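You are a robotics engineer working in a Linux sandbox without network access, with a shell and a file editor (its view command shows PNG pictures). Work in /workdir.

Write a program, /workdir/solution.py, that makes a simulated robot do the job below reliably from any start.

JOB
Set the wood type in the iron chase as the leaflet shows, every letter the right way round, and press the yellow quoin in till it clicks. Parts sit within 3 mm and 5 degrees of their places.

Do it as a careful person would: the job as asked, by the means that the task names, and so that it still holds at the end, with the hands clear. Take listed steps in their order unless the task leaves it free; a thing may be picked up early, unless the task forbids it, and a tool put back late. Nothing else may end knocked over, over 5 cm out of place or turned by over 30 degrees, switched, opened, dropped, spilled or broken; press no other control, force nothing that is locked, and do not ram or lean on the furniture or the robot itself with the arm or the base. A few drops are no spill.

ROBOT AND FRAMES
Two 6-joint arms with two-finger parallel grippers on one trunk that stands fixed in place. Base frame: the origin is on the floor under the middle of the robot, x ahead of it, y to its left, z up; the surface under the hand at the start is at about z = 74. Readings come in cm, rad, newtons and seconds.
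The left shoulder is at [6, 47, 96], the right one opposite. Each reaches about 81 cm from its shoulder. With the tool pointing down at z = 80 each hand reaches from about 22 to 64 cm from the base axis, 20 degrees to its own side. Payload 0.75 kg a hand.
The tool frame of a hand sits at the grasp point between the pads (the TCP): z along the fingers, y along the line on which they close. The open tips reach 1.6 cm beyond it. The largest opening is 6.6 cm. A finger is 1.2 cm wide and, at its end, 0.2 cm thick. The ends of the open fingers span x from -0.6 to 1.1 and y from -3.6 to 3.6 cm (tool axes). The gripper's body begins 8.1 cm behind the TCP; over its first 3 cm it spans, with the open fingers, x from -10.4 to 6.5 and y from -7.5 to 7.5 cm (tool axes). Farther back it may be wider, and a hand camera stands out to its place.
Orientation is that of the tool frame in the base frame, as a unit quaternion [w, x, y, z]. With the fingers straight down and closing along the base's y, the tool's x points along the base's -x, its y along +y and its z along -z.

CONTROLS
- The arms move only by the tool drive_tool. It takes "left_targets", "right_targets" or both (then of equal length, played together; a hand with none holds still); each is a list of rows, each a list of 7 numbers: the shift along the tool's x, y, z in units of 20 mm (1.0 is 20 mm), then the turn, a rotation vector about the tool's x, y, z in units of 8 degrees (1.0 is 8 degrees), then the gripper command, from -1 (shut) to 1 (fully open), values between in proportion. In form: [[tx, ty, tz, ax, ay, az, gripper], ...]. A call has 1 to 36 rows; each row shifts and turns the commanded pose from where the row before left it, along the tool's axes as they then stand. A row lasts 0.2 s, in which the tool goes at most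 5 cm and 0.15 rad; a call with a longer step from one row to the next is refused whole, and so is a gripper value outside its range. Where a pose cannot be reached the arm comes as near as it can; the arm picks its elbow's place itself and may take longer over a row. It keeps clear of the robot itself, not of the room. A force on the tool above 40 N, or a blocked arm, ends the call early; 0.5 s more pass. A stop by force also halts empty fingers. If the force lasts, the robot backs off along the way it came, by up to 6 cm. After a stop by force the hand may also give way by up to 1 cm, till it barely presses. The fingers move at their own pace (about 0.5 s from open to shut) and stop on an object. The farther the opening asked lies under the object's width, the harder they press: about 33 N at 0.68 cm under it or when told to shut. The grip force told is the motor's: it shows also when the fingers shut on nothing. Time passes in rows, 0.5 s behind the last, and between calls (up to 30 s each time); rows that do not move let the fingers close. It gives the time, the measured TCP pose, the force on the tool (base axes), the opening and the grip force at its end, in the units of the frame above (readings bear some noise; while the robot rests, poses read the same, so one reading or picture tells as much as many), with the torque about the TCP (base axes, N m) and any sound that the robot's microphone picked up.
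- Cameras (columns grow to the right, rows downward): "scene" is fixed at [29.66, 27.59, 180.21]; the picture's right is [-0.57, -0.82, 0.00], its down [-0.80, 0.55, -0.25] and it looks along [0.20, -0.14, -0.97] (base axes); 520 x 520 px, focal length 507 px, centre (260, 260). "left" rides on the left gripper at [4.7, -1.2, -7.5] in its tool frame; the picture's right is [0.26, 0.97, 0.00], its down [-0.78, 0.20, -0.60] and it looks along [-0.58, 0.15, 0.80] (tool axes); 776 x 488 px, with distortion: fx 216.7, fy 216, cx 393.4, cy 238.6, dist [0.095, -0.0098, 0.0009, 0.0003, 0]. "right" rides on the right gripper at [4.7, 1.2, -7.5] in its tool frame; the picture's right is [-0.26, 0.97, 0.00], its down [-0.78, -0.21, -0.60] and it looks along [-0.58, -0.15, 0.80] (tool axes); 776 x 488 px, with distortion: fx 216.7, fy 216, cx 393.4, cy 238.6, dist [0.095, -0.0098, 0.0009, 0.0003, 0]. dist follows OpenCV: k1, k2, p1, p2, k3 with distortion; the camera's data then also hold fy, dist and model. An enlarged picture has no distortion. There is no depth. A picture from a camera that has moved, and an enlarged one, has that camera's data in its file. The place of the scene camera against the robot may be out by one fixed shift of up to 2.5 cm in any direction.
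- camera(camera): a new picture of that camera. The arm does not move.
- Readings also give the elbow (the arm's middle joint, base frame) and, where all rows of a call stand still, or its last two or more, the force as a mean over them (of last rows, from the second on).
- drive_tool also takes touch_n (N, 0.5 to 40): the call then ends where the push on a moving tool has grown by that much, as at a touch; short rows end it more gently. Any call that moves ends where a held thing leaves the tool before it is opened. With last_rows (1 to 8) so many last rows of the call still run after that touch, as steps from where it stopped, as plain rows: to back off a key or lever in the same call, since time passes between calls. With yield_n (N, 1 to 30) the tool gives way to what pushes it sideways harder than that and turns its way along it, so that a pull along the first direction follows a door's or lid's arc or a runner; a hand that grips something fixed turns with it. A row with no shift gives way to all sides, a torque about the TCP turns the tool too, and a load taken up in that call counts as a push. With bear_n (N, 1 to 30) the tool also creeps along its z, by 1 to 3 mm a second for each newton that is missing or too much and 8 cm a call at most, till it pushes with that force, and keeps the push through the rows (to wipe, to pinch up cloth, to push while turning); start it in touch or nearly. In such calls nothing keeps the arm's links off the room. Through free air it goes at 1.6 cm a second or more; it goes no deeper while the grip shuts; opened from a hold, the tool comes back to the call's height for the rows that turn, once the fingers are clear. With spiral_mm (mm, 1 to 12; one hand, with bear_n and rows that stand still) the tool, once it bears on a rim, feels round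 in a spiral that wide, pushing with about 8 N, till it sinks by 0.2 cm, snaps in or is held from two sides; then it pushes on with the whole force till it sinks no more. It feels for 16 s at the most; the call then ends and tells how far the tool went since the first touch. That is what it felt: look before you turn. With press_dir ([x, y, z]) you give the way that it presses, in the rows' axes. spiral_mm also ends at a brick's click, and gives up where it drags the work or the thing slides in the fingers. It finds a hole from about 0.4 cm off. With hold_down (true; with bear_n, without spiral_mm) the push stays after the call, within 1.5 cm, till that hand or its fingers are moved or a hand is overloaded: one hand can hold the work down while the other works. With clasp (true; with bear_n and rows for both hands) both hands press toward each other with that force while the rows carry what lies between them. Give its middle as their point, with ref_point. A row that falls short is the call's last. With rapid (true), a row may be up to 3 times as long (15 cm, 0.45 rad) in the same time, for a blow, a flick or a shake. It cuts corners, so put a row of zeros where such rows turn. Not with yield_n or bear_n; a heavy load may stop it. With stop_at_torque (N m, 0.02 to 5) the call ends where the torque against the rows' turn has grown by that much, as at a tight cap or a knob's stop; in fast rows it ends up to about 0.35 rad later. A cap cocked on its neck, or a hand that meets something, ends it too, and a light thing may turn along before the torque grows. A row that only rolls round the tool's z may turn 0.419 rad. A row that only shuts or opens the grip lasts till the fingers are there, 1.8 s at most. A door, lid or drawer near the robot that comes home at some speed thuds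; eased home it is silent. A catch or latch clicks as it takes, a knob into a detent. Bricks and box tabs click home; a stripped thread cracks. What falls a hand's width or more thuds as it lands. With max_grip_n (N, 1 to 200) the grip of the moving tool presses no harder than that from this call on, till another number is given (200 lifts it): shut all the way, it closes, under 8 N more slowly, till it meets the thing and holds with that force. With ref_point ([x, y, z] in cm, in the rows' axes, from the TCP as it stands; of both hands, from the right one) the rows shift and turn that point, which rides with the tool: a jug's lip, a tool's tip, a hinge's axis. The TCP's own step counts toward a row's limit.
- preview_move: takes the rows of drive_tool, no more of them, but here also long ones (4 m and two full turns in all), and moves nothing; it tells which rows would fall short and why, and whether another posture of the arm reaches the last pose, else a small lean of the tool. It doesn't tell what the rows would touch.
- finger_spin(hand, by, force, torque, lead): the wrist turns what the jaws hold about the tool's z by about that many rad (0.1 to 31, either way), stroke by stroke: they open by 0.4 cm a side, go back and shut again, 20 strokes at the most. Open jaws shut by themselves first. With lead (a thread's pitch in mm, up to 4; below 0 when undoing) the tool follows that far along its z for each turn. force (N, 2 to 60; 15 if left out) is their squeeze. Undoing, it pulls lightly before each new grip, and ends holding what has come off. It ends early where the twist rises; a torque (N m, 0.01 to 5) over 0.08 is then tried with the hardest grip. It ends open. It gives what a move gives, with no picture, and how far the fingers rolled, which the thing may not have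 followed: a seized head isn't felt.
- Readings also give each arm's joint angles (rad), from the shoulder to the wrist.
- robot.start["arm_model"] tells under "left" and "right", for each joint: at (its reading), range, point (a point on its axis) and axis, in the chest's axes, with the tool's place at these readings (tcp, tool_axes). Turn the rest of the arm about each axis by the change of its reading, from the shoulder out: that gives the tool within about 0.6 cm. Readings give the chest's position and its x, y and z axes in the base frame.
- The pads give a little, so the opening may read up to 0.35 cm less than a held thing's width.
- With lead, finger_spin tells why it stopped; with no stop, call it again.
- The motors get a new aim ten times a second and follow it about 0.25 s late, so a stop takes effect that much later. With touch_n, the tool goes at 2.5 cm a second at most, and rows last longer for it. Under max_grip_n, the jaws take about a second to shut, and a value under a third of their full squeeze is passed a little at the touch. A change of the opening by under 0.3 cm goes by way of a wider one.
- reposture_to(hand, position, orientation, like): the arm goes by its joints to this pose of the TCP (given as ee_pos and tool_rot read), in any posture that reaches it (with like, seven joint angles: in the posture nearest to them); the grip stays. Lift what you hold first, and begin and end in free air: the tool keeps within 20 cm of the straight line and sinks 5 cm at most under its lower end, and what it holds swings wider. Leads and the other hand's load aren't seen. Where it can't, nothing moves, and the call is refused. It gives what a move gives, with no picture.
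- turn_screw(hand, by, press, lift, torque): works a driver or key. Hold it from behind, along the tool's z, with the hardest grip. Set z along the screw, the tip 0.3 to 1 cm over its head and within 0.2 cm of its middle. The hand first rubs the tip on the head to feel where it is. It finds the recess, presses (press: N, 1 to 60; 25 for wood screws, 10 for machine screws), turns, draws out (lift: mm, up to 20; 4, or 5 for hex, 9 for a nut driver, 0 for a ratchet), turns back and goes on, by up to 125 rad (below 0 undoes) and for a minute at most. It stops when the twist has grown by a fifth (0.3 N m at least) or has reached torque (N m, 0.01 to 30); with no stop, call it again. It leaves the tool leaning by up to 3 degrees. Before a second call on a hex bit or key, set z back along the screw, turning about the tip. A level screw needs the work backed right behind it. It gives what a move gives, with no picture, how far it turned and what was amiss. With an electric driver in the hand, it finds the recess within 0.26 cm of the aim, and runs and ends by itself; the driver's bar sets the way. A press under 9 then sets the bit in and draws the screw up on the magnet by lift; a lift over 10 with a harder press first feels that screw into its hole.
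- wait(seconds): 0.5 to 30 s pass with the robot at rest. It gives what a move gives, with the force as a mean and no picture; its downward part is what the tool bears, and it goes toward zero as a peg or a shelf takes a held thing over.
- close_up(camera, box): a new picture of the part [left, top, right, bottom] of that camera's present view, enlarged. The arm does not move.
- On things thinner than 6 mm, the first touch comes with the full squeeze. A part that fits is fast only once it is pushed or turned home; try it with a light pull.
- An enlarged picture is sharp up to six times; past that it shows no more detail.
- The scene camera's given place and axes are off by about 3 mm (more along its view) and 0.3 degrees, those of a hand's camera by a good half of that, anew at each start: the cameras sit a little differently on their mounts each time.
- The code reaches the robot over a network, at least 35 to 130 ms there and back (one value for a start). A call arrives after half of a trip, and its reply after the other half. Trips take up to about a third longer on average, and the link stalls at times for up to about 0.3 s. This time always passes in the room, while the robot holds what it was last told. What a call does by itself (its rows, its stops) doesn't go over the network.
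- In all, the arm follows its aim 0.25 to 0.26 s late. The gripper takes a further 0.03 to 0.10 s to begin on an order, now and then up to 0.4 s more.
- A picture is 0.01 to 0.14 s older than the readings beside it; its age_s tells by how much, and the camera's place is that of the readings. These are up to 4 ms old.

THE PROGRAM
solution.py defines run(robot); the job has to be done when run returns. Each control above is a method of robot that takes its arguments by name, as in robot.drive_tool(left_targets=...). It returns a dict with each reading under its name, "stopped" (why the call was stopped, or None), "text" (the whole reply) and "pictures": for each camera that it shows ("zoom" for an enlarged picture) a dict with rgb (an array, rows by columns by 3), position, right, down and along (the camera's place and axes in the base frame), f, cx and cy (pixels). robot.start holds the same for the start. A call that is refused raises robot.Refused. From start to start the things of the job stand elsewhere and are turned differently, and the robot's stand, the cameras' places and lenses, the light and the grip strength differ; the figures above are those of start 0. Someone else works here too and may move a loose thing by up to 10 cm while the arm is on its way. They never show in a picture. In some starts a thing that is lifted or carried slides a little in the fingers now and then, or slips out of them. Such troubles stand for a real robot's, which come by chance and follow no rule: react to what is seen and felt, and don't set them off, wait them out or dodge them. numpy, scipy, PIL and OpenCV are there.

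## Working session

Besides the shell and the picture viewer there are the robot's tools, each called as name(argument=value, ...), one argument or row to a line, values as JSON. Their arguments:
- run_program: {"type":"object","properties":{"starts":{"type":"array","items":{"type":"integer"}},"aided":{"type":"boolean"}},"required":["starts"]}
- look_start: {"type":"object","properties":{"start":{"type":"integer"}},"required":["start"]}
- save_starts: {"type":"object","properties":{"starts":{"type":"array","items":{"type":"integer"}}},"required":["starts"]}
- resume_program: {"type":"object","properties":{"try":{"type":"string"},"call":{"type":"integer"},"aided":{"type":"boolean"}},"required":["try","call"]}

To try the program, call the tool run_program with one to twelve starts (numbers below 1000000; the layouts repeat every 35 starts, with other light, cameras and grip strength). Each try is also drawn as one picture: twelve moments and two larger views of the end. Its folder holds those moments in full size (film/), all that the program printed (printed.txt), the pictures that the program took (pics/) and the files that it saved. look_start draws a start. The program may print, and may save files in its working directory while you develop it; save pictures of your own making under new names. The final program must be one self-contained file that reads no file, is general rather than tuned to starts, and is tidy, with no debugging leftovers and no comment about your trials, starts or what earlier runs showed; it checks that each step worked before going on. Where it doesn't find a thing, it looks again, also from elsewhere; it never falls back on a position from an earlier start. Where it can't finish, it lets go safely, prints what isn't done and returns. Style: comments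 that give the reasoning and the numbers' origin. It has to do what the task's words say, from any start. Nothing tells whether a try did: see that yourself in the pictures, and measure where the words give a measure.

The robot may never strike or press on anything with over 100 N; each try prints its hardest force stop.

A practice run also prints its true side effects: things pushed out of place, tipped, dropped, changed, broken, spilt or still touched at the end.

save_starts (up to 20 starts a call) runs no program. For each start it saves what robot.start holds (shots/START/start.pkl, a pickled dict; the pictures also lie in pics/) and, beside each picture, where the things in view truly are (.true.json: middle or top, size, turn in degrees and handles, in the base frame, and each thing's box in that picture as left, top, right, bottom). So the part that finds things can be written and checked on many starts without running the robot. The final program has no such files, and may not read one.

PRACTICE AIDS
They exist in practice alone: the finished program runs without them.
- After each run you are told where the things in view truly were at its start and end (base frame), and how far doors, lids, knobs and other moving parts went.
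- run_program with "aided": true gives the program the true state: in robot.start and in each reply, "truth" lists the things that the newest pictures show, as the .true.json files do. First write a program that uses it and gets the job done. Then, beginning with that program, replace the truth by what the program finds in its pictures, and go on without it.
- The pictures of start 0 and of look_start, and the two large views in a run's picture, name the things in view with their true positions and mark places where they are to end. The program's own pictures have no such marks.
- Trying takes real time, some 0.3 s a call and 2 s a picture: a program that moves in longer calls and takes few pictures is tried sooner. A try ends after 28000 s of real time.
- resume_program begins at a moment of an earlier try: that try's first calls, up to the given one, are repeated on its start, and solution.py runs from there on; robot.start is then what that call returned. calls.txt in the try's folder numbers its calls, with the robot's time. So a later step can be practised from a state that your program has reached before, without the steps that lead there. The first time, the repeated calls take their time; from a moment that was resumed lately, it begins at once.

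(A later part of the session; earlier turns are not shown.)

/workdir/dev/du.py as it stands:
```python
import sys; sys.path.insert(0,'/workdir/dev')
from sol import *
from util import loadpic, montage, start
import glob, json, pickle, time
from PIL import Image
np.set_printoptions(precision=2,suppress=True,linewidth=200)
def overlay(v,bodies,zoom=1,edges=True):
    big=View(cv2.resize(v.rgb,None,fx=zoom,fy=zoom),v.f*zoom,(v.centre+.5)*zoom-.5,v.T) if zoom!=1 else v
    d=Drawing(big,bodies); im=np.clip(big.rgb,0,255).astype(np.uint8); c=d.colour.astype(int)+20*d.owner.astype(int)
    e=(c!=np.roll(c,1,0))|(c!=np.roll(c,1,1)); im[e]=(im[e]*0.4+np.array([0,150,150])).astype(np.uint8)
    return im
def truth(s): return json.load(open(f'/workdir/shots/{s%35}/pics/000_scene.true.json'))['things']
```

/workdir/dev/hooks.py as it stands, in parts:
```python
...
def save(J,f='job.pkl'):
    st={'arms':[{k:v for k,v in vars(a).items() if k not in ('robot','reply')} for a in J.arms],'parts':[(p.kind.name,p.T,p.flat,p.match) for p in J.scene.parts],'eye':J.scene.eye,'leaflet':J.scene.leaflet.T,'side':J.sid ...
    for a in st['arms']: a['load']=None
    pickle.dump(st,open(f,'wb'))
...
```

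```bash
cd /workdir; cat src/g_scene.py
```

```text
# ======================================================================================
# What is known of the bench, and how pictures keep it true.
# ======================================================================================

TILE = 28.0     # cm across an enlarged picture of the scene camera: about 18 pixels to the cm
SURE, LIKELY, DOUBTFUL = 0.75, 0.6, 0.42    # shares of matching edge points; a wrong letter gets 0.3 to 0.65


class Scene:
    def __init__(self, robot):
        self.robot, self.parts = robot, []
        self.eye = None         # the scene camera's pose
        self.leaflet = None
        self.stale = False      # whether something is known to have got away
        self.leads = []         # spots where a camera has shown wood that couldn't be made out
        CHASE.T = pose()

    def bodies(self, *left_out):
        return [body for body in (BENCH, CHASE, *self.parts) if body not in left_out]

    def missing(self):
        """The kinds of which fewer have been found than the leaflet lists."""
        return [kind for kind in KINDS.values() if self.surplus(kind) < 0]

    def surplus(self, kind):
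        return sum(part.kind is kind for part in self.parts) - sum(place.kind is kind for place in PLACES)

    def doubtful(self):
        return [part for part in self.parts if part.doubtful]

    def is_vacant(self, spot):
        return all(length((spot - part.middle)[:2]) > 1.5 and part.distance(spot) > 0.3 for part in self.parts)

    def strays(self, view, hand=(), pale=False):
        """Spots where a view shows wood that nothing known accounts for."""
        return self.in_sight(view, block_spots(view, self.bodies() + list(hand), pale))

    def in_sight(self, view, spots):
        """Those spots that a view shows steeply enough, and not on the leaflet, whose pictures are
        coloured like the parts themselves."""
        far = np.inf if view.T is self.eye else 1.8 * view.T[2, 3]
        return [spot for spot in spots if self.leaflet.depth(spot) < -1 and length(spot - view.T[:3, 3]) < far]

    def admit(self, part):
        """Adds a part unless its spot is taken. Of too many of one kind, the least certain is dropped."""
        if all(other.distance(part.middle) > 0.3 for other in self.parts):
            self.parts.append(part)
            if self.surplus(part.kind) > 0:
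                self.parts.remove(min((p for p in self.parts if p.kind is part.kind),
                                      key=lambda p: p.match + 0.2 * p.by_hand + 0.5 * p.upright))

    def forget(self, part):
        self.parts.remove(part)
        self.stale = True

    # ---- the scene camera ------------------------------------------------------------

    def enlarge(self, plain, point, width):
        """An enlarged picture, width cm across, about a point."""
        half = min(width * plain.scale(point), plain.width) / 2
        middle = np.clip(plain.pixels(point), half, np.array([plain.width, plain.height]) - half)
        box = [float(v) for v in (*(middle - half), *(middle + half))]
        view = View.of(self.robot.close_up(camera="scene", box=box)["pictures"]["zoom"])
        view.T = plain.T
        return view

    def find_chase(self, hint=None):
        """Finds the green mat with the chase on it. Where to begin is taken from hint, a hand's view in
        the base frame, if there is one. Returns the pose of the robot's base, or None."""
        plain = View.of(self.robot.camera(camera="scene")["pictures"]["scene"])
        given, first, middle = plain.T, hint or plain, pose((46, 0, MAT_HEIGHT))    # of the arms' reach
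        first.T = inv(middle) @ first.T
        plain.T = inv(middle @ find_mat(first)) @ given
        wide = self.enlarge(plain, np.array([-4.5, 0, 0]), 76)
        if hint:
            aim_view(wide, [BENCH, CHASE], [], np.array([4, 4, 1, 0.005, 0.005, 0.1]))
        # Seen from a metre away, a slight tilt and a shift look alike, so the given tilt is kept.
        for reaches, expected in (((14, 10, 6), 2), ((4, 3), 1)):
            freedom = {wide: np.array([expected] * 3 + [0.005, 0.005, 0.02 * expected]),
                       CHASE: freedom_of(0.03, 0.1, True)}
            matches = fit(wide, [BENCH, CHASE], freedom, reaches)[0]
        if matches.get(BENCH, UNSEEN)[0] < DOUBTFUL:
            return None
        self.eye = plain.T = wide.T
        self.leaflet = find_leaflet(plain)
        base = self.eye @ inv(given)
        heading = rot(EZ * rotvec(base[:3, :3])[2])
        chase = inv(base)[:3, 3] * (1, 1, 0) + EZ * MAT_HEIGHT
        return pose(-heading @ chase, heading)

    def survey(self):
        """With the arms parked: checks the known parts and seeks the others. What a hand has seen is
        kept even if it doesn't show, as it may be hidden from here. Returns such parts."""
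        plain = View.of(self.robot.camera(camera="scene")["pictures"]["scene"])
        plain.T, tiles, self.leads = self.eye, [], []
        wanted = [part.middle for part in self.parts] + self.strays(plain)

        def closer(point, radius):
            around = point + radius * np.vstack([np.eye(3)[:2], -np.eye(3)[:2]])
            around = np.vstack([around[plain.shows(around)], point])
            for tile in tiles:
                if tile.shows(around, 0).all():
                    return tile
            # A new picture leans toward the other things that are to be seen.
            near = np.array([p for p in wanted + [point] if length(p - point) < 0.7 * TILE])
            lean = near.mean(0) - point
            tiles.append(self.enlarge(plain, point + unit(lean) * min(length(lean), TILE / 2 - radius - 1), TILE))
            return tiles[-1]

        self.check_chase(plain, closer)
        unseen = [part for part in self.parts if not self.confirm(part, closer)]
        self.parts = [part for part in self.parts if part.by_hand or part not in unseen]
        self.detect(plain, closer)
        self.stale = False
        return [part for part in unseen if part in self.parts]

    def confirm(self, part, closer):
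        """Whether a part is still there. What only this camera has seen is followed if it has moved. What a
        hand has measured is left for a hand to check, since wrong poses may look alike from here."""
        radius, others = part.kind.half[1] + 2.5, self.bodies(part)
        close, twin = closer(part.middle, radius).window(part.middle, 18, 2 * radius + 2), Part(part.kind, part.T)
        least, twin.flat = min(LIKELY, part.match - 0.25), part.flat
        part.seen = fit_one(close, twin, others, freedom_of(0.15, 2, part.flat), (5, 3))[0]
        if part.seen < least and not part.by_hand:
            twin.T = part.T
            part.seen = refine(close, twin, others, (6, 4, 3))
        stays = length((twin.middle - part.middle)[:2]) < 0.3
        if part.seen >= least and not (stays or part.by_hand):
            part.T, part.flat = twin.T, twin.flat
        return part.seen >= least and (stays or not part.by_hand)

    def check_chase(self, plain, closer):
        """Makes sure that the chase is where it was, or seeks it anew on the mat."""
        before = CHASE.T
        for _ in range(2):
            if self.follow_chase(closer(CHASE.T[:3, 3], 12), [])[0] > LIKELY:
                return
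            self.move_chase(find_gap(plain))
        self.move_chase(before)

    def move_chase(self, T):
        """What lies in the chase goes along with it."""
        for part in self.parts:
            if beyond_opening(part.middle) < 0:
                part.T = T @ inv(CHASE.T) @ part.T
        CHASE.T = T

    def follow_chase(self, view, hand):
        before = CHASE.T
        found = self.refit(view, CHASE, self.bodies(CHASE) + hand, True)
        T, CHASE.T = CHASE.T, before
        self.move_chase(T)
        return found

    def detect(self, view, closer, hand=()):
        """Adds the parts that a view shows, and leads for the rest. closer gives the best picture of a point."""
        def known():
            return self.bodies() + list(hand)

        def consider(part, least):
            if part is not None and min(part.match, part.purity) > (LIKELY if hand else least):
                # A hand's camera often catches no more than a corner, beside a finger or at the picture's edge.
                part.by_hand = bool(hand)
                part.doubtful = part.by_hand or part.match < LIKELY or not part.upright
                self.admit(part)

        # Packed type is hard to make out afresh, so what is missing is first sought at its place.
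        for place in PLACES:
            part, radius = Part(place.kind, place.T), place.kind.half[1] + 2.5
            if (self.surplus(part.kind) < 0 and view.shows(apply(part.T, part.kind.corners)).sum() > 3
                    and all(other.distance(part.middle) > 0.3 for other in self.parts)):
                close = closer(part.middle, radius).window(part.middle, 18, 2 * radius + 2)
                share, count = fit_one(close, part, known(), freedom_of(0.15, 2, True), (5, 3))
                part.match, part.flat = share * (count > 40), True
                part.purity = coverage(close, warmth(close, known(), part.kind.colour), part)[1]
                consider(part, LIKELY)
        for kind in self.missing():
            for T in bar_spots(view, known(), kind) if kind.long else ():
                if self.surplus(kind) < 0 and self.in_sight(view, [T[:3, 3]]):
                    consider(match_bar(closer(T[:3, 3], 10.5), T, kind, known()), 0.55)
        # First all letters compete for each spot. What is left over must be one of those still missing,
        # and may be in poor light.
        for first in (True, False):
            tried = []
            while len(tried) < (40 if first else 10) and (wanted := [kind for kind in self.missing() if not kind.long]):
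                spots = [spot for spot in self.strays(view, hand, not first)
                         if all(length(spot - old) > 1 for old in tried)]
                if not spots:
                    break
                for spot in spots if first else spots[:1]:
                    tried.append(spot)
                    if all(length((spot - part.middle)[:2]) > 1.5 for part in self.parts):
                        part = self.identify(closer(spot, 4.5), spot, known(), BLOCKS if first else wanted)
                        consider(part, LIKELY if first else DOUBTFUL)
        self.leads += [spot for spot in self.strays(view, hand, not hand) if self.is_vacant(spot)][:4]

    @staticmethod
    def identify(view, spot, known, kinds):
        best = None
        for turns, leans in ((UPRIGHT, UPRIGHT), (UPRIGHT, LEANS), (ON_SIDE, UPRIGHT)):
            if best is None or min(best.match, best.purity) < 0.8:
                part = match_block(view, spot, known, kinds, turns, leans)
                best = part if best is None or part is not None and part.score > best.score else best
        return best

    # ---- the hands' cameras ----------------------------------------------------------

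    def look(self, arm, *subjects):
        """Takes a picture from a hand. It improves the arm's calibration and the poses of the load, of the
        things nearby and of subjects, which may have moved more than the others.
        Returns the view and whether the bench was recognised."""
        view, rough = arm.photograph(), arm.blur() > 1.5 * DEG
        recognised, chase_shows = self.align(view, arm, subjects, rough)
        if chase_shows and not recognised and not rough:
            # Either the chase has been pushed, or the arm isn't where it is thought to be.
            pushed = self.follow_chase(view, arm.bodies()[:2])[0] > SURE
            recognised = self.align(view, arm, subjects + (CHASE,), not pushed)[0]
        hand = arm.bodies()[:2]
        if recognised and CHASE in subjects:
            self.follow_chase(view, hand)
        if arm.load is not None:
            self.follow_load(view, arm, self.bodies(arm.load) + hand)
        for part in subjects:
            if part in self.parts:
                self.follow_part(view, part, self.bodies(part) + hand)
        return view, recognised

    def align(self, view, arm, subjects, rough):
        """Fits a hand's view together with the things in it, and teaches the arm where it truly is.
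        Returns whether the bench was recognised, and whether much of the chase should show."""
        expected, carried = view.T, arm.bodies()
        spread = 3 * arm.camera_spread() + freedom_of(0.1, 0.4)
        if rough:
            spread = freedom_of(2, 4.5) * (1, 1, 0.5, 1, 1, 1)
            aim_view(view, self.bodies(arm.load), carried, spread)
        near = [part for part in self.parts if part is not arm.load
                and length(part.middle - view.T[:3, 3]) < 26 + part.kind.half[1]
                and view.shows(apply(part.T, part.kind.corners)).sum() > 4]
        before = {body: body.T for body in (CHASE, *near)}
        play = 0.15 if CHASE in subjects else 0.03
        freedom = {view: spread, CHASE: freedom_of(play, 3 * play, True),
                   **{part: freedom_of(0.06, 1, part.flat) for part in near}}
        reaches = (12, 6, 3) if rough or CHASE in subjects or arm.blur() > 0.4 * DEG else (6, 3)
        matches, covariances = fit(view, self.bodies(arm.load) + carried, freedom, reaches, carried)
        shares, counts = np.transpose([matches.get(body, UNSEEN) for body in (BENCH, CHASE)])
        # A wide search may settle on the edges of shadows, so it has to match better.
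        recognised = counts.sum() > 50 and shares @ counts > LIKELY * counts.sum()
        recognised &= not rough or counts[1] > 100 and shares[1] > SURE
        if recognised:
            arm.see(offset(view.T, expected), 4 * covariances[view] + np.diag(freedom_of(0.02, 0.07) ** 2))
        for body, T in before.items():
            share, count = matches.get(body, UNSEEN)
            self.stale |= recognised and body not in subjects and count > 80 and share < 0.25
            if not recognised or share < LIKELY:
                body.T = T
        view.T = arm.tool @ arm.lens
        return recognised, counts[1] > 150

    @staticmethod
    def refit(view, body, others, flat=False):
        """Fits a body, with a wider search if it isn't found at once. Returns its match."""
        start, best = body.T, (-1, 0, body.T)
        for reaches, freedom in (((8, 5, 3), (0.2, 4)), ((30, 20, 12, 6, 3), (0.5, 12))):
            body.T = start
            freedom = freedom_of(freedom[0] / 2, freedom[1] / 8, True) if flat else freedom_of(*freedom)
            found = fit_one(view, body, others, freedom, reaches)
            best = max(best, (*found, body.T), key=lambda result: result[0])
            if best[0] > SURE or not found[1]:
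                break
        body.T = best[2] if best[0] > (LIKELY if flat else DOUBTFUL) else start
        return best[:2]

    def follow_load(self, view, arm, others):
        arm.load.seen = self.refit(view, arm.load, others)[0]
        arm.seat = inv(arm.tool) @ arm.load.T

    def follow_part(self, view, part, others):
        """Fits a part that lies somewhere, or forgets it if it should show and doesn't."""
        before = part.T
        part.seen, count = self.refit(view, part, others)
        if count < 25:
            part.T = before
            return
        # Little shows of a bar that is packed in, and it is known how that lies.
        packed = part.kind.long and part.upright and beyond_opening(part.middle) < 0
        reading = part if packed else self.reread(view, part, others)
        for each in (part, reading):
            each.T, each.seen, each.match, each.by_hand = reading.T, reading.seen, reading.seen, True
        if reading.kind is not part.kind:
            self.forget(part)
            return self.admit(reading)
        if part.seen < DOUBTFUL:
            return self.forget(part)
        # One picture tells the distance of a bar and the tilt of anything poorly. But whatever a part can
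        # lean on is 0.9 cm high at least, so one that seems to lie nearly flat does. And a bar that lay
        # flat before is taken to lie so still, unless that matches clearly worse.
        laid = Part(part.kind, turned(part.T, tilt_of(part.T), part.middle))
        bottom, ray = part.kind.bottom(laid.T), part.middle - view.T[:3, 3]
        hover = bottom - support(np.r_[part.middle[:2], bottom], [b for b in others if isinstance(b, Part)], -0.3)
        slope = np.abs(part.T[2, :3] - laid.T[2, :3]) * 2 * part.kind.half
        nearly = slope.max() < 0.55 and abs(hover) < (0.5 if part.kind.long else 0.35)
        part.flat = nearly or part.flat and part.kind.long
        if part.flat:
            laid.T = shifted(laid.T, -ray * hover / ray[2])
            share = fit_one(view, laid, others, freedom_of(0.2, 3, True), (5, 3))[0]
            part.flat = nearly or share > part.seen - 0.15
            part.T = laid.T if part.flat else part.T

    def reread(self, view, part, others):
        """Makes sure from near by which letter a block bears, and which way round a block or a bar lies.
        Returns the best reading; the one so far is given up only for one that is clearly better."""
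        def fitted(kind, T):
            rival = Part(kind, T)
            rival.seen = self.refit(view, rival, others)[0] * (not shows_ink(view, rival, others))
            return rival

        def merit(reading):
            if reading.kind is part.kind:
                return reading.seen + 0.05 * (length(reading.step_from(part.T)[3:]) < 45 * DEG)
            # Without its letter in sight, a block can't be told from the others of about its width.
            return reading.seen - 0.2 * (unit(view.T[:3, 3] - reading.middle) @ reading.T[:3, 2] < 0.25)

        readings = [part]
        part.seen *= not shows_ink(view, part, others)
        if part.seen < SURE or not part.upright:
            rival = (match_bar(view, part.T, part.kind, others) if part.kind.long
                     else self.identify(view, part.middle, others, BLOCKS))
            readings += [fitted(rival.kind, rival.T)] if rival else []
        # Many edges of a letter are the same upside down, so both ways are fitted from the best pose.
        best = None
        while best is not (best := max(readings, key=merit)):
            if best.kind.fold == 1 and best.seen > DOUBTFUL and len(readings) < 4:
                readings.append(fitted(best.kind, best.T @ pose(R=rot(EZ * np.pi))))
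        return best if best.seen > LIKELY else part

    def find_fingers(self, arm, view):
        """Teaches an empty arm where its camera sits, from where its fingers show."""
        hand = arm.bodies()
        before = [finger.T for finger in hand]
        freedom = {finger: freedom_of(0.3, 0.01) for finger in hand}
        matches = fit(view, self.bodies() + hand, freedom, (14, 8, 5, 3))[0]
        if all(matches.get(finger, UNSEEN)[0] > LIKELY for finger in hand):
            shift = np.mean([(inv(T) @ finger.T)[:3, 3] for finger, T in zip(hand, before)], 0)
            arm.learn(np.eye(24)[18:21], -shift, 0.05 ** 2 * np.eye(3))
```

```bash
cd /workdir; sed -n 1,300p src/i_job.py
```

```text
# ======================================================================================
# The job. Each round looks for the first place of the leaflet that isn't filled as it
# should be and does one thing about it, so whatever goes wrong is made good in turn.
# ======================================================================================

ROUNDS = 90     # three times what 19 parts and some calibrating, regrasping and pushing need
SHOVE = 1.7     # N: enough to slide a row and its strip, too little to slide the chase
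EMPTY = 0.6     # a smaller gap holds nothing: the thinnest part measures 1.1 cm


class Stuck(Exception):
    """The job can't be finished."""


def leaning(leans):
    """Orientations of the tool that lean by these angles in any direction, with any roll."""
    return np.array([rot(rot(EZ * heading * DEG) @ EY * lean * DEG) @ rot(EZ * roll * DEG) @ DOWN
                     for heading in range(0, 360, 30) for lean in leans for roll in range(0, 360, 30)])


class Job:
    def __init__(self, robot):
        self.scene, self.arms = Scene(robot), [Arm(robot, "left"), Arm(robot, "right")]
        self.side, self.order = 1, []       # the way along y that rows are packed, and the places in turn
        self.place = None                   # the one that is being worked on
        self.upset = self.surveyed = False  # whether the last round failed; whether this one began with a survey
        self.searches = self.presses = 0    # those in a row that were in vain
        self.inspections = 0

    # ---- getting about ---------------------------------------------------------------

    def room(self):
        """The height at which a hand passes over everything, and the leaflet."""
        held = [arm.load for arm in self.arms]
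        tops = [part.kind.top(part.T) for part in self.scene.parts if part not in held]
        return max(tops + [BED_Z + BLOCK_HEIGHT]) + 1.3, self.scene.leaflet

    def relief(self, *left_out):
        return Relief([part for part in self.scene.parts if part not in left_out], self.scene.leaflet)

    def park(self, but=None):
        for arm in self.arms:
            if arm is not but:
                arm.park(*self.room())

    def hover(self, arm, T):
        """Brings an arm above the tool pose T, with the other one out of the way."""
        self.park(but=arm)
        arm.unpark()
        arm.travel(arm.raised(T, self.room()[0]), *self.room())

    def rise(self, arm):
        arm.slide(arm.raised(arm.tool, self.room()[0]), stride=0.8)

    def lower(self, arm, T, point):
        """Comes down on the tool pose T, stopping on the way to make up for the joints' sticking.
        Returns how far a point of the tool ends from where it should."""
        def miss(goal):
            return apply(arm.tool, point) - apply(goal, point)

        above = shifted(T, EZ * max(miss(T)[2], 0))
        if length(miss(above)) > 0.25:
            arm.slide(above)
        arm.slide(T, stride=0.5)
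        for _ in range(2):
            if length(miss(T)) > 0.2 and miss(T)[2] < 0.6:
                arm.slide(T)
        return miss(T)

    # ---- getting ready ---------------------------------------------------------------

    def prepare(self):
        for arm in self.arms:
            arm.anchor()
            arm.park(*self.room())
        base = self.scene.find_chase()
        for arm in [None] + 2 * self.arms:
            if base is None:
                base = self.scene.find_chase(arm and self.glance(arm))
        if base is None:
            raise Stuck("the chase wasn't found")
        for arm in self.arms:
            arm.start_afresh(base)
        # Rows are packed away from the nearer shoulder: the hand then leans over the empty part of a row,
        # and the last block, which is the hardest, is the easiest to reach.
        self.side = 1 if base[1, 3] > 0 else -1
        self.order = sorted(PLACES, key=lambda place: (place.step, -self.side * place.in_chase[1, 3]))
        self.scene.stale = True

    def glance(self, arm):
        """A hand's view over the table, from a height that is safe before anything on it is known."""
        arm.unpark()
        view = arm.photograph()
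        arm.park(*self.room())
        return view

    def calibrate(self, arm):
        """Looks at the chase and the mat from changing postures, each lower than the last as trust grows."""
        # An arm that is calibrated already knows best where the robot stands.
        arm.start_afresh(next((other.stand for other in self.arms if other.calibrated), arm.base))
        toward, relief, good = unit(apply(arm.stand, arm.shoulder) * (1, 1, 0)), self.relief(), 0
        # Each posture: how far from the chase toward the shoulder, the lean and the roll.
        postures = ((0, 20, 90), (8, 35, -90), (3, 30, 180), (20, 10, 0), (-3, 30, -90), (12, 15, 90))
        for k, (away, lean, roll) in enumerate(2 * postures):
            spot, tilt = away * toward + EZ * max(11 - 3 * good, 6), rot(np.cross(EZ, toward) * lean * DEG)
            tools = np.array([pose(spot + nearer * toward, tilt @ rot(EZ * (roll * arm.side + turn) * DEG) @ DOWN)
                              for nearer in range(0, 30, 2) for turn in (0, 35, -35)])
            usable = crowding(shifted(tools, -2.5 * EZ), FULL_GAP, relief, posture(arm, tools)) < 1.5
            if usable.any():
                self.hover(arm, tools[usable.argmax()])
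                view, recognised = self.scene.look(arm)
                if recognised:
                    self.scene.find_fingers(arm, view)
                    good += 1
            if good == 6 or k - good > 3 and good < 3:
                break
        arm.calibrated = good > 3
        if not arm.calibrated:
            raise Setback(f"the {arm.name} hand's camera doesn't recognise the chase")

    def survey(self):
        self.park()
        self.inspect(self.scene.survey())

    def peek(self, spot, number, *subjects):
        """Looks at a spot with whichever hand gets there best, from a side that changes with number.
        Returns the arm and its view, or None if neither gets near."""
        turns, relief = leaning((5, 25, 45)), self.relief()
        tools = np.concatenate([pose(spot, turns) @ pose(-EZ * distance) for distance in (9, 14, 20)])
        liking = 0.5 * tools[:, :3, 0] @ rot(EZ * 2.4 * number) @ EX + 0.1 * length(tools[:, :3, 3] - spot)
        costs = np.array([crowding(tools, FULL_GAP, relief, posture(arm, tools) + liking) + arm.parked
                          for arm in self.arms])
        which, k = np.unravel_index(costs.argmin(), costs.shape)
        if not np.isfinite(costs.min()):
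            return None
        arm = self.arms[which]
        arm.opening = FULL_GAP
        self.hover(arm, tools[k])
        return arm, self.scene.look(arm, *subjects)[0]

    def inspect(self, parts):
        """Takes a second look, from elsewhere, at parts that don't seem to lie as they should."""
        self.inspections += 1
        while parts:
            near = [part for part in parts if length(part.middle - parts[0].middle) < 5]
            for part in near:
                part.checked, part.doubtful, part.flat = True, False, part.flat or part.kind.long
            self.peek(parts[0].middle, self.inspections, *near)
            parts = [part for part in parts if part not in near and part in self.scene.parts]

    def search(self, whole_table=True):
        """Seeks with the hands' cameras what the scene camera doesn't find or isn't sure of: where any
        camera has shown something like wood, in the chase, and then all over the table."""
        spots, followed = [apply(CHASE.T, (0, y, 1)) for y in (-4, 4)], []
        for k, x in enumerate((-17, -3, 11, 25) if whole_table else ()):
            spots += [np.array([x, y * (-1) ** k, 0.0]) for y in range(-48, 49, 16)]
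        while True:
            self.scene.leads += [part.middle for part in self.scene.doubtful()]
            self.inspect(self.scene.doubtful())
            if not (spots and self.scene.missing()):
                break
            leads = [lead for lead in self.scene.leads if len(followed) < 12 and self.scene.is_vacant(lead)
                     and all(length(lead - old) > 3 for old in followed)]
            followed += leads[:1]
            if sight := self.peek(leads[0] if leads else spots.pop(0), self.searches):
                arm, view = sight
                self.scene.detect(view, lambda point, radius: view, arm.bodies())
        self.searches = self.searches + 1 if self.scene.missing() else 0

    # ---- taking and putting ----------------------------------------------------------

    def take(self, route):
        """Picks up the route's part, and returns the arm that holds it."""
        part, arm = route.part, None
        # A look may change the plan, but only twice: of two grasps about as good, each can seem the better.
        for _ in range(3):
            cost, best, hold, width = route.grasp()
            if not np.isfinite(cost):
                raise Setback(f"no grasp is left on {part.kind.name}")
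            if best is arm and arm.is_over(part.T @ hold):
                break
            arm = best
            arm.opening = min(width + 2, FULL_GAP)
            self.hover(arm, part.T @ hold)
            self.scene.look(arm, part)
            if part not in self.scene.parts:
                raise Setback(f"{part.kind.name} isn't where it was")
            if self.scene.stale and not self.surveyed:
                raise Setback(f"something has been moved near {part.kind.name}")
            route.relief = self.relief(part)
        T = part.T @ hold
        if not arm.is_over(T):
            raise Setback(f"{part.kind.name} doesn't keep its place")
        gaps = np.minimum(width + 2 * np.array([1.0, 0.75, SPARE]), FULL_GAP)
        gap = gaps[np.argmin(crowding(np.array([T] * 3), gaps, route.relief, np.array([0, 0.5, 1.0])))]
        if gap < arm.opening:
            arm.grip(gap)
        part.failed.append(hold)
        miss = self.lower(arm, T, TIP)
        if miss[2] > 0.35 or length(miss) > 0.6:
            raise Setback(f"the fingers didn't get down beside {part.kind.name}")
        arm.grip(0)
        if arm.gap < EMPTY:
            raise Setback(f"the fingers closed on nothing at {part.kind.name}")
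        arm.load, arm.seat, part.flat, part.checked = part, self.seat_of(arm, part), False, False
        arm.taken_at = arm.tool, part.kind.bottom(part.T)
        self.rise(arm)
        self.scene.look(arm)
        part.failed.pop()
        return arm

    @staticmethod
    def seat_of(arm, part):
        """Where the closing fingers have brought a part: between them, and square to them if the gap says so."""
        seat, boxes = inv(arm.tool) @ part.T, part.kind.boxes[:2 if part.kind.long else 1]
        middle, half = min(boxes, key=lambda box: box_distance(apply(inv(seat), TIP) - box[0], box[1]))
        seat = shifted(seat, -apply(seat, middle)[1] * EY)
        axis = np.abs(seat[1, :3]).argmax()
        if arm.gap < 2 * half[axis] + 0.15:
            seat = turned(seat, turn_between(seat[:3, axis] * np.sign(seat[1, axis]), EY), TIP)
        return seat

    def put(self, route, arm, place):
        """Puts the arm's load at its place or, failing that, somewhere from which it can get there."""
        part = arm.load

        def plan(firm):
            if arm.gap < EMPTY:
                raise Setback(f"{part.kind.name} has slipped out")
            route.relief = self.relief(part)
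            route.berth = place and Berth(place, self.side, route.relief)
            square = np.abs(arm.seat[1, :3]).max() > np.cos(6 * DEG)
            way = route.way_down(arm, firm and square and part.seen > DOUBTFUL)
            if way is None:
                raise Setback(f"there is nowhere to put {part.kind.name}")
            return way

        for attempt in range(5):
            for looks in range(3):
                way = plan(attempt < 3)
                if (looks or attempt) and arm.is_over(way[0][0] @ inv(arm.seat)):
                    break
                self.hover(arm, way[0][0] @ inv(arm.seat))
                route.avoid(self.scene.strays(self.scene.look(arm)[0], arm.bodies()[:2]))
            if self.go_in(arm, way):
                return self.let_go(arm)
            if len(way) == 1:
                route.avoid([way[0][0][:3, 3]])
            self.rise(arm)
            self.scene.look(arm)
        raise Setback(f"{part.kind.name} can't be put down")

    def go_in(self, arm, way):
        """Takes the load along a way. Returns False if it has landed on something."""
        middle = arm.seat[:3, 3]
        for k, (T, force) in enumerate(way):
            goal = T @ inv(arm.seat)
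            if k:
                arm.slide(goal, stride=0.25, force=force, free=False)
            elif self.lower(arm, goal, middle)[2] > 0.9:    # more than sticking joints account for
                return False
            miss = apply(arm.tool, middle) - T[:3, 3]
            if abs(miss[2]) > 0.25:
                arm.slide(goal, stride=0.25, force=force - EZ * (miss[2] > 0), free=False)
                miss = apply(arm.tool, middle) - T[:3, 3]
            if miss[2] > 0.45:
                return False
        return True

    def let_go(self, arm):
        part = arm.load
        if arm.force.any():
            # Relaxed first, or the soft wrist would spring forward as the fingers open.
            arm.follow([arm.q], force=0.2 * arm.force, free=False)
        part.T = arm.tool @ arm.seat
        part.T = turned(part.T, tilt_of(part.T), part.middle)
        part.T = shifted(part.T, EZ * (ground(*part.middle[:2]) - part.kind.bottom(part.T)))
        arm.load = None
        arm.grip(arm.gap + PAD_GIVE + 2 * SPARE)
        self.rise(arm)
        self.scene.look(arm, part, CHASE)

    def put_back(self, arm):
        """Where the load was taken from is the one spot that is sure to be free and within reach."""
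        T, bottom = arm.taken_at
        self.hover(arm, T)
        self.scene.look(arm)
        T = shifted(T, EZ * max(bottom + LET_GO - arm.load.kind.bottom(T @ arm.seat), 0))
        self.lower(arm, T, TIP)
        self.let_go(arm)

    def carry(self, route, place=None):
        self.put(route, self.take(route), place)

    # ---- pushing ---------------------------------------------------------------------

    def push(self, part, target, way, at):
        """Pushes a part along way to its target pose with the closed fingertips, which meet it at
        the distance at from its middle. Returns False if there is no room for them."""
```

```bash
cd /workdir; sed -n 300,520p src/i_job.py; cat dev/hooks.py dev/x2.py
```

```text
        the distance at from its middle. Returns False if there is no room for them."""
        across, outline = np.cross(EZ, way), hand_points(0)
        corners = apply(target, SIGNS * part.kind.half)
        face, top = (corners @ way).min(), corners[:, 2].max()
        stroke = face - (apply(part.T, SIGNS * part.kind.half) @ way).min() + 0.45
        turns = leaning((12, 24, 36, 46))
        best, with_part, without = (np.inf,), self.relief(), self.relief(part)
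        for height in BED_Z + np.array([0.35, 0.8, 1.35]):
            points = apply(pose(R=turns), outline)
            rise = height - points[:, :10, 2].min(1)
            # The foremost point that is lower than the part's top is the one that meets it.
            foremost = np.where(points[..., 2] + rise[:, None] < top, points @ way, -np.inf).argmax(1)
            lead = points[np.arange(len(turns)), foremost]
            ends = pose(np.outer(face - lead @ way, way) + np.outer(target[:3, 3] @ across + at - lead @ across, across)
                        + np.outer(rise, EZ), turns)
            starts, extra = shifted(ends, -stroke * way), np.where(height > top - 0.5, np.inf, lead[:, 2] + rise)
            for arm in self.arms:
                costs = crowding(ends, 0, without, posture(arm, shifted(ends, 0.3 * way)) + extra)
                costs = crowding(starts, 0, with_part, costs)
                k = costs.argmin()
                best = min(best, (costs[k] + arm.parked, arm, starts[k], ends[k]), key=lambda option: option[0])
        if not np.isfinite(best[0]):
            return False
        _, arm, start, end = best
        arm.opening = 0
        self.hover(arm, start)
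        if self.lower(arm, start, TIP)[2] < 0.4:
            arm.slide(end, stride=0.3, free=False)
            arm.slide(end, force=SHOVE * way, free=False)
            arm.slide(shifted(end, -0.35 * way), free=False)
            step = offset(target, part.T)
            part.T = moved(part.T, np.r_[way * (step[:3] @ way), step[3:]])
        # The fingers open for the camera only once they are out, or they would wedge the rows apart.
        self.rise(arm)
        arm.grip(2.0)
        part.checked = False
        self.scene.look(arm, part, CHASE)
        return True

    # ---- the leaflet's steps ---------------------------------------------------------

    @staticmethod
    def is_docked(part, place):
        """Whether a part lies on the bed, the right way round, at its place or short of it."""
        if part.kind is not place.kind:
            return False
        step = part.step_from(place.T)
        return (-3.2 < step[0] < 0.5 and abs(step[1]) < 0.8 and step[2] < 0.45
                and length(step[3:5]) < 8 * DEG and abs(step[5]) < 15 * DEG)

    def assign(self):
        """For each place in turn, the part that is docked there or None."""
        return [(place, next((part for part in self.scene.parts if self.is_docked(part, place)), None))
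                for place in self.order]

    def advance(self):
        """Does the next thing that is to be done."""
        if not self.order:
            self.prepare()
        self.surveyed = self.scene.stale
        if self.scene.stale:
            self.survey()
            if self.scene.stale:
                return
        for arm in self.arms[::self.side]:
            if not arm.calibrated:
                return self.calibrate(arm)
            arm.clicked = False
        if (self.scene.missing() or self.scene.doubtful()) and self.searches < 2:
            return self.search()
        loose, docked = list(self.scene.parts), self.assign()
        # A strip that is pushed takes all before it along.
        behind = max((place.step for place, part in docked if part and part.kind.name == "strip"), default=0)
        for self.place, part in docked:
            if part is None:
                return self.fill_place(self.place, loose)
            loose.remove(part)
            if part.kind.name == "quoin":
                return self.lock(part)
            if self.place.step >= behind and self.push_home(part, self.place):
                return

    def push_home(self, part, place):
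        """Pushes a part that is short of its place or askew; an askew one where it lags. Returns whether it did."""
        step, half = part.step_from(place.T), part.kind.half[1]
        if -step[0] + abs(step[5]) * half < 0.25 + 0.03 * place.step or part.pushes > 2:
            return False
        part.pushes += 1
        target = CHASE.T @ shifted(moved(inv(CHASE.T) @ part.T, -step), step[1] * EY)
        return self.push(part, target, CHASE.T[:3, 0], np.clip(12 * step[5], -0.5, 0.5) * half)

    def fill_place(self, place, loose):
        """Brings a part to a place, after all that doesn't belong before it has been taken out of the chase."""
        inside = [part for part in loose if beyond_opening(apply(part.T, part.kind.corners)).min() < 0.5]
        if not all(part.checked for part in inside):
            return self.inspect(inside)
        candidates = [part for part in loose if part.kind is place.kind]
        if not candidates:
            if self.searches > 3:
                raise Stuck(f"{place.kind.name} wasn't found")
            self.survey()
            return self.search()
        part = min(candidates, key=lambda part: (part not in inside, length(part.middle)))
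        for other in inside:
            if other is not part:
                return self.fetch(other, None, loose)
        self.fetch(part, place, loose)

    def fetch(self, part, place, loose):
        """Takes a part to a place, or out of the way; first a neighbour, if that is what hinders it."""
        def route_without(*others):
            relief = self.relief(part, *others)
            return Route(self.arms, part, relief, place and Berth(place, self.side, relief))

        part.pushes, route = 0, route_without()
        if np.isfinite(route.grasp()[0]):
            return self.carry(route, place)
        others = sorted((other for other in loose if other is not part), key=lambda other: other.distance(part.middle))
        for n in range(1, 4):
            if np.isfinite(route_without(*others[:n]).grasp()[0]):
                return self.fetch(others[n - 1], None, others)
        if part.checked:
            raise Stuck(f"no grasp was found for {part.kind.name}")
        self.inspect([part])

    def lock(self, quoin):
        """Presses the quoin's knob straight down with the closed fingertips, harder and harder till it clicks."""
        self.presses += 1
        if self.presses % 3 == 0:
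            return self.fetch(quoin, self.place, [quoin])       # it may sit badly, so it is put in anew
        turns, relief = leaning((0, 8, 16, 24)), self.relief(quoin)

        def tools():
            return pose(apply(quoin.T, EZ * (quoin.kind.half[2] + KNOB[2])), turns) @ pose(-TIP)

        costs = np.array([crowding(tools(), 0, relief, posture(arm, tools())) + 0.3 * arm.parked for arm in self.arms])
        which, k = np.unravel_index((costs + np.abs(turns[:, :, 1] @ quoin.T[:3, 1])).argmin(), costs.shape)
        if not np.isfinite(costs[which, k]):
            raise Stuck("the quoin's knob is out of reach")
        arm = self.arms[which]
        arm.opening = 4.0
        self.hover(arm, tools()[k])
        self.scene.look(arm, quoin, CHASE)
        if quoin not in self.scene.parts or not self.is_docked(quoin, self.place):
            raise Setback("the quoin isn't where it was")
        arm.grip(0)
        self.lower(arm, tools()[k], TIP)
        # Against something firm the wrist reads up to three times the force aimed at; 40 N would stop it.
        for force in (3, 5, 7, 9, 11, 13):
            if not arm.clicked:
                arm.follow([arm.joints(tools()[k])] * 3, force=-force * EZ, free=False)
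        arm.follow([arm.q] * 3, free=False)
        self.rise(arm)
        if not arm.clicked:
            raise Setback("the quoin didn't click")

    @property
    def locked(self):
        return self.place is not None and self.place.kind.name == "quoin" and any(arm.clicked for arm in self.arms)

    # ---- the whole -------------------------------------------------------------------

    def recover(self):
        """After a setback: lifts the hand clear, and puts down what it still holds."""
        for arm in self.arms:
            if not arm.parked:
                self.rise(arm)
                arm.anchor()
            if arm.load is not None and arm.gap < EMPTY:
                self.scene.forget(arm.load)
                arm.load = None
            if arm.load is not None:
                self.put_back(arm)
        self.scene.stale, self.upset = True, False

    def work(self):
        for _ in range(ROUNDS):
            try:
                if self.upset:
                    self.recover()
                if self.locked:
                    return
                self.advance()
            except Setback as reason:
                print("Setback:", reason)
                self.upset = True
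        raise Stuck("too many steps have failed")

    def withdraw(self):
        """Leaves the hands empty and parked, and looks the bench over once more."""
        for _ in range(4):
            try:
                if self.upset or any(arm.load is not None for arm in self.arms):
                    self.recover()
                if self.order:
                    self.survey()
                if self.locked:
                    docked = [part for _, part in self.assign()]
                    self.inspect([part for part in self.scene.parts if part not in docked])
                    self.search(whole_table=False)
                return self.park()
            except Setback:
                self.upset = True

    def report(self):
        """What is left undone."""
        # The chase has only 2 mm to spare each way, so whatever lies in it with the quoin in is near enough.
        undone = [f"{place.kind.name} (step {place.step + 2} of the leaflet) isn't seen at its place"
                  for place, part in self.assign() if part is None]
        return undone + ([] if self.locked else ["the quoin hasn't clicked" if self.order else "nothing is set"])


def run(robot):
    job = Job(robot)
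    try:
        job.work()
    except Stuck as reason:
        print("Giving up:", reason)
    job.withdraw()
    undone = job.report()
    print("Not done: " + "; ".join(undone) if undone else "Done: the type is set and the quoin has clicked.")
from du import *
import sol, os
T0=time.time()
LOG=open('log.txt','w',buffering=1) if '/runs/' in os.getcwd() else sys.stdout
def log(*a): print('%4.0f'%(time.time()-T0),*a,file=LOG)
N=[0]
def wrap(cls,name,after=None,before=None):
    f=getattr(cls,name); static=isinstance(cls.__dict__.get(name),staticmethod)
    def g(*a,**k):
        if before: before(*a,**k)
        r=f(*a,**k)
        if after: after(r,*a,**k)
        return r
    setattr(cls,name,staticmethod(g) if static else g)
def ps(p): return '%s(%.2f %.2f %.2f y%.1f t%.1f%s)'%(p.kind.name[:2],*p.middle,np.arctan2(p.T[1,0],p.T[0,0])/DEG,np.arccos(np.clip(p.T[2,2],-1,1))/DEG,'' if p.flat else '~')
def after_look(r,S,arm,*subj):
    v,ok=r; hand=arm.bodies()[:2]; N[0]+=1; subj=[p for p in subj if p is not CHASE]
    sl=arm.camera_slopes(); sp=np.sqrt(np.diag(sl@arm.doubt@sl.T))
    d=offset(v.T,arm._exp)
    log('look',N[0],arm.name[0],'ok' if ok else 'NO','%.2f/%d %.2f/%d'%tuple(LAST[0]),'ch',np.r_[CHASE.T[:2,3],rotvec(CHASE.T[:3,:3])[2]/DEG],'corr %.2f %.2f'%(length(d[:3]),length(d[3:])/DEG),*['%s %.2f%s'%(ps(p),p.seen,'' if p in S.parts else ' LOST') for p in list(subj)+[arm.load]*(arm.load is not None)])
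    os.makedirs('ov',exist_ok=True); Image.fromarray(overlay(v,S.bodies()+hand)).save('ov/%03d.jpg'%N[0],quality=80)
def after_photo(v,arm): arm._exp=v.T.copy()
LAST=[(0,0,0,0)]
_fit=sol.fit
def fit2(view,bodies,freedom,reaches,carried=()):
    r=_fit(view,bodies,freedom,reaches,carried)
    if view in freedom: LAST[0]=(*r[0].get(BENCH,(0,0)),*r[0].get(CHASE,(0,0)))
    return r
sol.fit=fit2
wrap(Scene,'look',after_look); wrap(Arm,'photograph',after_photo)
wrap(Scene,'find_chase',lambda r,S,*a:log('chase',None if r is None else (inv(r)[:3,3],rotvec(r[:3,:3])/DEG),LAST[0]))
wrap(Scene,'survey',lambda r,S:log('survey',len(S.parts),'missing',[k.name for k in S.missing()],' '.join('%s:%d/%d'%(p.kind.name[:2],p.match*100,p.seen*100) for p in S.parts)) or log('  poses',*map(ps,S.parts)))
wrap(Scene,'forget',lambda r,S,p:log('FORGET',ps(p),p.seen))
wrap(Scene,'find_fingers',lambda r,S,a,v:log('fingers',a.errors[18:21]))
def lean(T): return np.arccos(-T[2,2])/DEG
def tr(name,fmt=lambda *a,**k:''):
    f=getattr(Job,name)
    def g(J,*a,**k):
        log('>',name,fmt(J,*a,**k),'#%d'%CALLS[0])
        try: return f(J,*a,**k)
        except (Setback,Stuck) as e:
            if not hasattr(e,'told'): e.told=1; log('!!',type(e).__name__,e,'#%d'%CALLS[0]); EVENTS.append(str(e)[:60])
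            raise
    setattr(Job,name,g)
CALLS=[0]; EVENTS=[]
class Counting:
    def __init__(s,r): s.r=r; s.start=r.start; s.Refused=r.Refused
    def __getattr__(s,n):
        f=getattr(s.r,n)
        def g(**k):
            r=f(**k); CALLS[0]+=1
            for l in r['text'].split('\n'):
                if any(w in l.lower() for w in ('sound','click','thud','heard')): log('SOUND',l); EVENTS.append(l[:40])
            return r
        return g
tr('take',lambda J,r:ps(r.part)); tr('put',lambda J,r,a,p:p and p.kind.name); tr('recover'); tr('push',lambda J,p,t,w,at:(ps(p),at)); tr('lock'); tr('search'); tr('inspect',lambda J,p:[x.kind.name for x in p]); tr('put_back'); tr('calibrate',lambda J,a:a.name); tr('fetch',lambda J,p,pl,l:(p.kind.name,bool(pl)))
wrap(Job,'lower',lambda r,J,a,T,p:log('  lower',a.name[0],'lean %.0f elbow %.2f'%(lean(T),a.q[2]),r))
wrap(Arm,'grip',lambda r,a,o:log('  grip %.2f gap %.2f'%(o,a.gap)))
def after_slide(r,a,T,stride=0,force=NO_FORCE,free=True,**k):
    if not free:
        p=a.seat[:3,3] if a.load is not None else TIP
        log('  slide',force,apply(a.tool,p),'miss',apply(a.tool,p)-apply(T,p),offset(a.tool,T)[3:]/DEG)
wrap(Arm,'slide',after_slide)
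def after_load(r,S,v,a,o):
    d=offset(a.seat,a._seat); log('  seat',d[:3],d[3:]/DEG,'y %.2f'%a.seat[1,3])
wrap(Scene,'follow_load',after_load,lambda S,v,a,o:setattr(a,'_seat',a.seat))
wrap(Route,'grasp',lambda r,R:log('  grasp cost %.1f'%r[0],r[1].name[0],'w',r[3],'tip',apply(r[2],TIP),'lean %.0f'%lean(R.part.T@r[2])))
wrap(Route,'way_down',lambda r,R,a,f:log('  way',f,r and len(r),r and r[0][0][:3,3],r and r[-1][0][:3,3]))
def save(J,f='job.pkl'):
    st={'arms':[{k:v for k,v in vars(a).items() if k not in ('robot','reply')} for a in J.arms],'parts':[(p.kind.name,p.T,p.flat,p.match) for p in J.scene.parts],'eye':J.scene.eye,'leaflet':J.scene.leaflet.T,'side':J.side,'chase':CHASE.T,'calls':CALLS[0]}
    for a in st['arms']: a['load']=None
    pickle.dump(st,open(f,'wb'))
def restore(J,f):
    st=pickle.load(open(f,'rb'))
    for a,d in zip(J.arms,st['arms']): vars(a).update(d)
    for k,T,fl,m in st['parts']: p=Part(KINDS[k],T); p.flat=fl; p.match=m; J.scene.parts.append(p)
    J.scene.eye=st['eye']; J.scene.leaflet=Leaflet(st['leaflet']); J.side=st['side']; CHASE.T=st.get('chase',pose()); CALLS[0]=st['calls']
    J.order=sorted(PLACES, key=lambda place: (place.step, -J.side * place.T[1, 3]))
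def snap(J):
    if not J.order: return
    os.makedirs('st',exist_ok=True); save(J,'st/%d.pkl'%CALLS[0])
wrap(Job,'advance',before=snap)
JL=open('joints.txt','w',buffering=1) if '/runs/' in os.getcwd() else sys.stdout
def before_follow(a,path,force=NO_FORCE,free=True,**k): a._q0=a.q.copy()
def after_follow(r,a,path,force=NO_FORCE,free=True,**k):
    if length(force)>3: log('  press',force,apply(a.tool,TIP),a.reply[a.name+'_wrist_force'])
    I=lambda v:np.int32(np.round(np.array(v)*1000)); aim=joints_for(a.shoulder,a.ordered)
    print('#%d'%CALLS[0],a.name[0],'F' if free else 'c','q',a.q,'d',I(path[-1]-a._q0),'res',I(a.q-path[-1]),'q-aim',I(a.q-aim),'sag',I(a.lag[:,0]),'w',I(a.lag[:,1]),file=JL)
    DATA.append((a.name,free,np.array(force),a._q0,np.array(path),a.q.copy(),aim,a.load is not None,a.reply[a.name+'_wrist_force']))
DATA=[]
wrap(Arm,'follow',after_follow,before_follow)
import atexit
if '/runs/' in os.getcwd(): atexit.register(lambda:pickle.dump(DATA,open('moves.pkl','wb')))
from hooks import *
import random
wrap(Scene,'reread',lambda r,S,v,p,o:r is not p and log('REREAD',ps(p),p.seen,'->',ps(r),r.seen))
def final(J):
    log('FINAL',' '.join('%s%s'%(pl.kind.name[:2],'-' if p is None else '(%.2f %.2f %.1f)'%(*p.step_from(pl.T)[:2],p.step_from(pl.T)[5]/DEG)) for pl,p in J.assign()))
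    print('calls',CALLS[0],'rounds',RN[0],'cpu %.0f'%time.process_time(),'chase',np.r_[CHASE.T[:2,3],rotvec(CHASE.T[:3,:3])[2]/DEG],[e for e in EVENTS if 'heard' in e])
wrap(Job,'report',lambda r,J:final(J))
RN=[0]; wrap(Job,'advance',before=lambda J:RN.__setitem__(0,RN[0]+1))
def inject(seed,n):
    rnd=random.Random(seed); when=set(rnd.sample(range(1,20),n)); count=[0]; follow=Arm.follow; take=Job.take; armed=[False]
    def take2(J,r):
        a=take(J,r); count[0]+=1; armed[0]=count[0] in when; return a
    def follow2(a,path,*k,**kw):
        if armed[0] and a.load is not None and len(path)>4:
            armed[0]=False; cut=len(path) if rnd.random()<.4 else rnd.randint(len(path)//3,len(path))
            follow(a,path[:cut]); a.bodies(); log('INJECT drop',ps(a.load)); a.grip(a.gap+1); a.grip(0); raise Setback('injected drop of '+a.load.kind.name)
        return follow(a,path,*k,**kw)
    Job.take=take2; Arm.follow=follow2
def run(robot):
    cfg=json.load(open('/workdir/dev/cfg.json')); sol.ROUNDS=cfg.get('n',70); s=int(os.getcwd().split('start')[-1])
    if s in cfg.get('drop',[]): inject(s,cfg.get('drops',3))
    sol.run(Counting(robot))
```

```bash
cd /workdir; cat dev/cfg.json; ls runs/041_start238 runs/041_start238/film; grep -n -i -E "stop|force" runs/041_start238/calls.txt | head; sed -n 520,630p runs/041_start238/calls.txt | cut -c1-110; cat start0/pics/000_scene.json | head -30; cat runs/041_start240/pics/*0_scene.json | head -c 700
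```

```text
{"n":90,"drop":[],"drops":0,"mode":{"0":"side","1":"side","134":"side","2":"over","3":"over","5":"over","6":"strip","7":"strip"}}
runs/041_start238:
calls.txt
film
film.png
pics
printed.txt
solution.py

runs/041_start238/film:
00_0s.png
01_36s.png
02_94s.png
03_144s.png
04_225s.png
05_314s.png
06_484s.png
07_664s.png
08_822s.png
09_943s.png
10_1071s.png
11_1174s.png
520 994.2 s drive_tool
521 997.0 s drive_tool
522 997.1 s close_up
523 1001.6 s drive_tool
524 1001.7 s close_up
525 1003.1 s drive_tool
526 1003.9 s reposture_to
527 1008.1 s drive_tool
528 1010.9 s drive_tool
529 1011.0 s camera
530 1011.2 s close_up
531 1011.4 s close_up
532 1014.4 s drive_tool
533 1022.2 s drive_tool
534 1022.3 s close_up
535 1024.7 s drive_tool
536 1024.8 s close_up
537 1026.1 s drive_tool
538 1027.1 s drive_tool
539 1028.9 s drive_tool
540 1030.1 s drive_tool
541 1031.3 s drive_tool
542 1032.7 s drive_tool
543 1034.1 s drive_tool
544 1035.6 s drive_tool
545 1036.6 s drive_tool
546 1037.5 s reposture_to
547 1044.9 s drive_tool
548 1047.7 s drive_tool
549 1047.8 s camera
550 1048.0 s close_up
551 1048.3 s close_up
552 1051.4 s drive_tool
553 1056.0 s drive_tool
554 1056.1 s close_up
555 1058.8 s drive_tool
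556 1058.9 s close_up
557 1061.2 s drive_tool
558 1061.3 s close_up
559 1062.8 s drive_tool
560 1063.6 s reposture_to
561 1068.2 s drive_tool
562 1071.0 s drive_tool
563 1071.1 s camera
564 1071.3 s close_up
565 1071.5 s close_up
566 1074.6 s drive_tool
567 1078.4 s drive_tool
568 1078.5 s close_up
569 1082.0 s drive_tool
570 1082.1 s close_up
571 1083.3 s drive_tool
572 1085.1 s drive_tool
573 1086.1 s drive_tool
574 1087.1 s drive_tool
575 1088.9 s drive_tool
576 1089.0 s close_up
577 1091.0 s drive_tool
578 1091.1 s close_up
579 1093.4 s drive_tool
580 1095.0 s drive_tool
581 1097.2 s drive_tool
582 1098.6 s drive_tool
583 1100.8 s drive_tool
584 1101.8 s drive_tool
585 1102.8 s drive_tool
586 1104.2 s drive_tool
587 1104.2 s close_up
588 1106.2 s drive_tool
589 1106.3 s close_up
590 1108.4 s drive_tool
591 1109.9 s drive_tool
592 1111.7 s drive_tool
593 1111.8 s close_up
594 1113.9 s drive_tool
595 1114.0 s close_up
596 1116.0 s drive_tool
597 1117.0 s drive_tool
598 1118.0 s drive_tool
599 1119.4 s drive_tool
600 1121.6 s drive_tool
601 1123.0 s drive_tool
602 1125.4 s drive_tool
603 1126.4 s drive_tool
604 1127.4 s drive_tool
605 1128.8 s drive_tool
606 1128.9 s close_up
607 1133.8 s drive_tool
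608 1133.9 s close_up
609 1135.3 s drive_tool
610 1136.3 s drive_tool
611 1137.7 s drive_tool
612 1139.1 s drive_tool
613 1140.3 s drive_tool
614 1147.0 s drive_tool
615 1149.8 s drive_tool
616 1149.9 s camera
617 1150.1 s close_up
618 1150.5 s close_up
619 1153.7 s drive_tool
620 1160.9 s drive_tool
621 1161.0 s close_up
622 1163.5 s drive_tool
623 1163.5 s close_up
624 1170.9 s drive_tool
625 1173.7 s drive_tool
{"position": [29.66, 27.59, 180.21], "right": [-0.5652, -0.825, 0.0], "down": [-0.7992, 0.5476, -0.2479], "along": [0.2045, -0.1401, -0.9688], "f": 507.4, "cx": 260.0, "cy": 260.0, "age_s": 0.055}{"position": [-15.76, -43.72, 138.85], "right": [0.6217, -0.7833, 0.0], "down": [-0.4645, -0.3687, -0.8052], "along": [0.6307, 0.5006, -0.593], "f": 518.6, "cx": 260.0, "cy": 260.0, "age_s": 0.133}{"position": [-15.76, -43.72, 138.85], "right": [0.6217, -0.7833, 0.0], "down": [-0.4645, -0.3687, -0.8052], "along": [0.6307, 0.5006, -0.593], "f": 518.6, "cx": 260.0, "cy": 260.0, "age_s": 0.124}
```

```bash
cd /workdir; ls runs/041_start238/pics/*.png | sed 's/.*\///' | sort -n | tail -60 | tr '\n' ' '; grep -n "reposture" runs/041_start238/calls.txt; cat > /tmp/mont.py <<'E'
import sys,glob,re
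from PIL import Image, ImageDraw
d,lo,hi=sys.argv[1],int(sys.argv[2]),int(sys.argv[3]); W=int(sys.argv[4]) if len(sys.argv)>4 else 400
fs=sorted([(int(f.split('/')[-1].split('_')[0]),f) for f in glob.glob(d+'/pics/*.png')])
fs=[(n,f) for n,f in fs if lo<=n<=hi and not f.endswith('scene.png')]
cols=1600//W; H=int(W*0.7)
o=Image.new('RGB',(cols*W,((len(fs)+cols-1)//cols)*H))
for k,(n,f) in enumerate(fs):
    im=Image.open(f).convert('RGB'); im.thumbnail((W,H)); ImageDraw.Draw(im).text((3,3),str(n),fill=(255,255,0)); o.paste(im,((k%cols)*W,(k//cols)*H))
o.save('/tmp/a.png'); print(len(fs))
E
```

```text
443_zoom.png 448_zoom.png 450_zoom.png 457_zoom.png 463_zoom.png 468_zoom.png 470_zoom.png 475_zoom.png 481_zoom.png 486_zoom.png 488_zoom.png 496_zoom.png 498_zoom.png 504_zoom.png 508_zoom.png 516_zoom.png 518_zoom.png 524_zoom.png 527_zoom.png 540_zoom.png 542_zoom.png 547_scene.png 548_zoom.png 549_zoom.png 552_zoom.png 555_zoom.png 569_scene.png 570_zoom.png 571_zoom.png 574_zoom.png 576_zoom.png 581_scene.png 582_zoom.png 583_zoom.png 586_zoom.png 588_zoom.png 601_scene.png 602_zoom.png 603_zoom.png 606_zoom.png 608_zoom.png 610_zoom.png 615_scene.png 616_zoom.png 617_zoom.png 620_zoom.png 622_zoom.png 628_zoom.png 630_zoom.png 639_zoom.png 641_zoom.png 645_zoom.png 647_zoom.png 659_zoom.png 661_zoom.png 669_scene.png 670_zoom.png 671_zoom.png 674_zoom.png 676_zoom.png 1:1 0.8 s reposture_to
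3:3 5.2 s reposture_to
492:492 933.9 s reposture_to
514:514 981.2 s reposture_to
526:526 1003.9 s reposture_to
546:546 1037.5 s reposture_to
560:560 1063.6 s reposture_to
```

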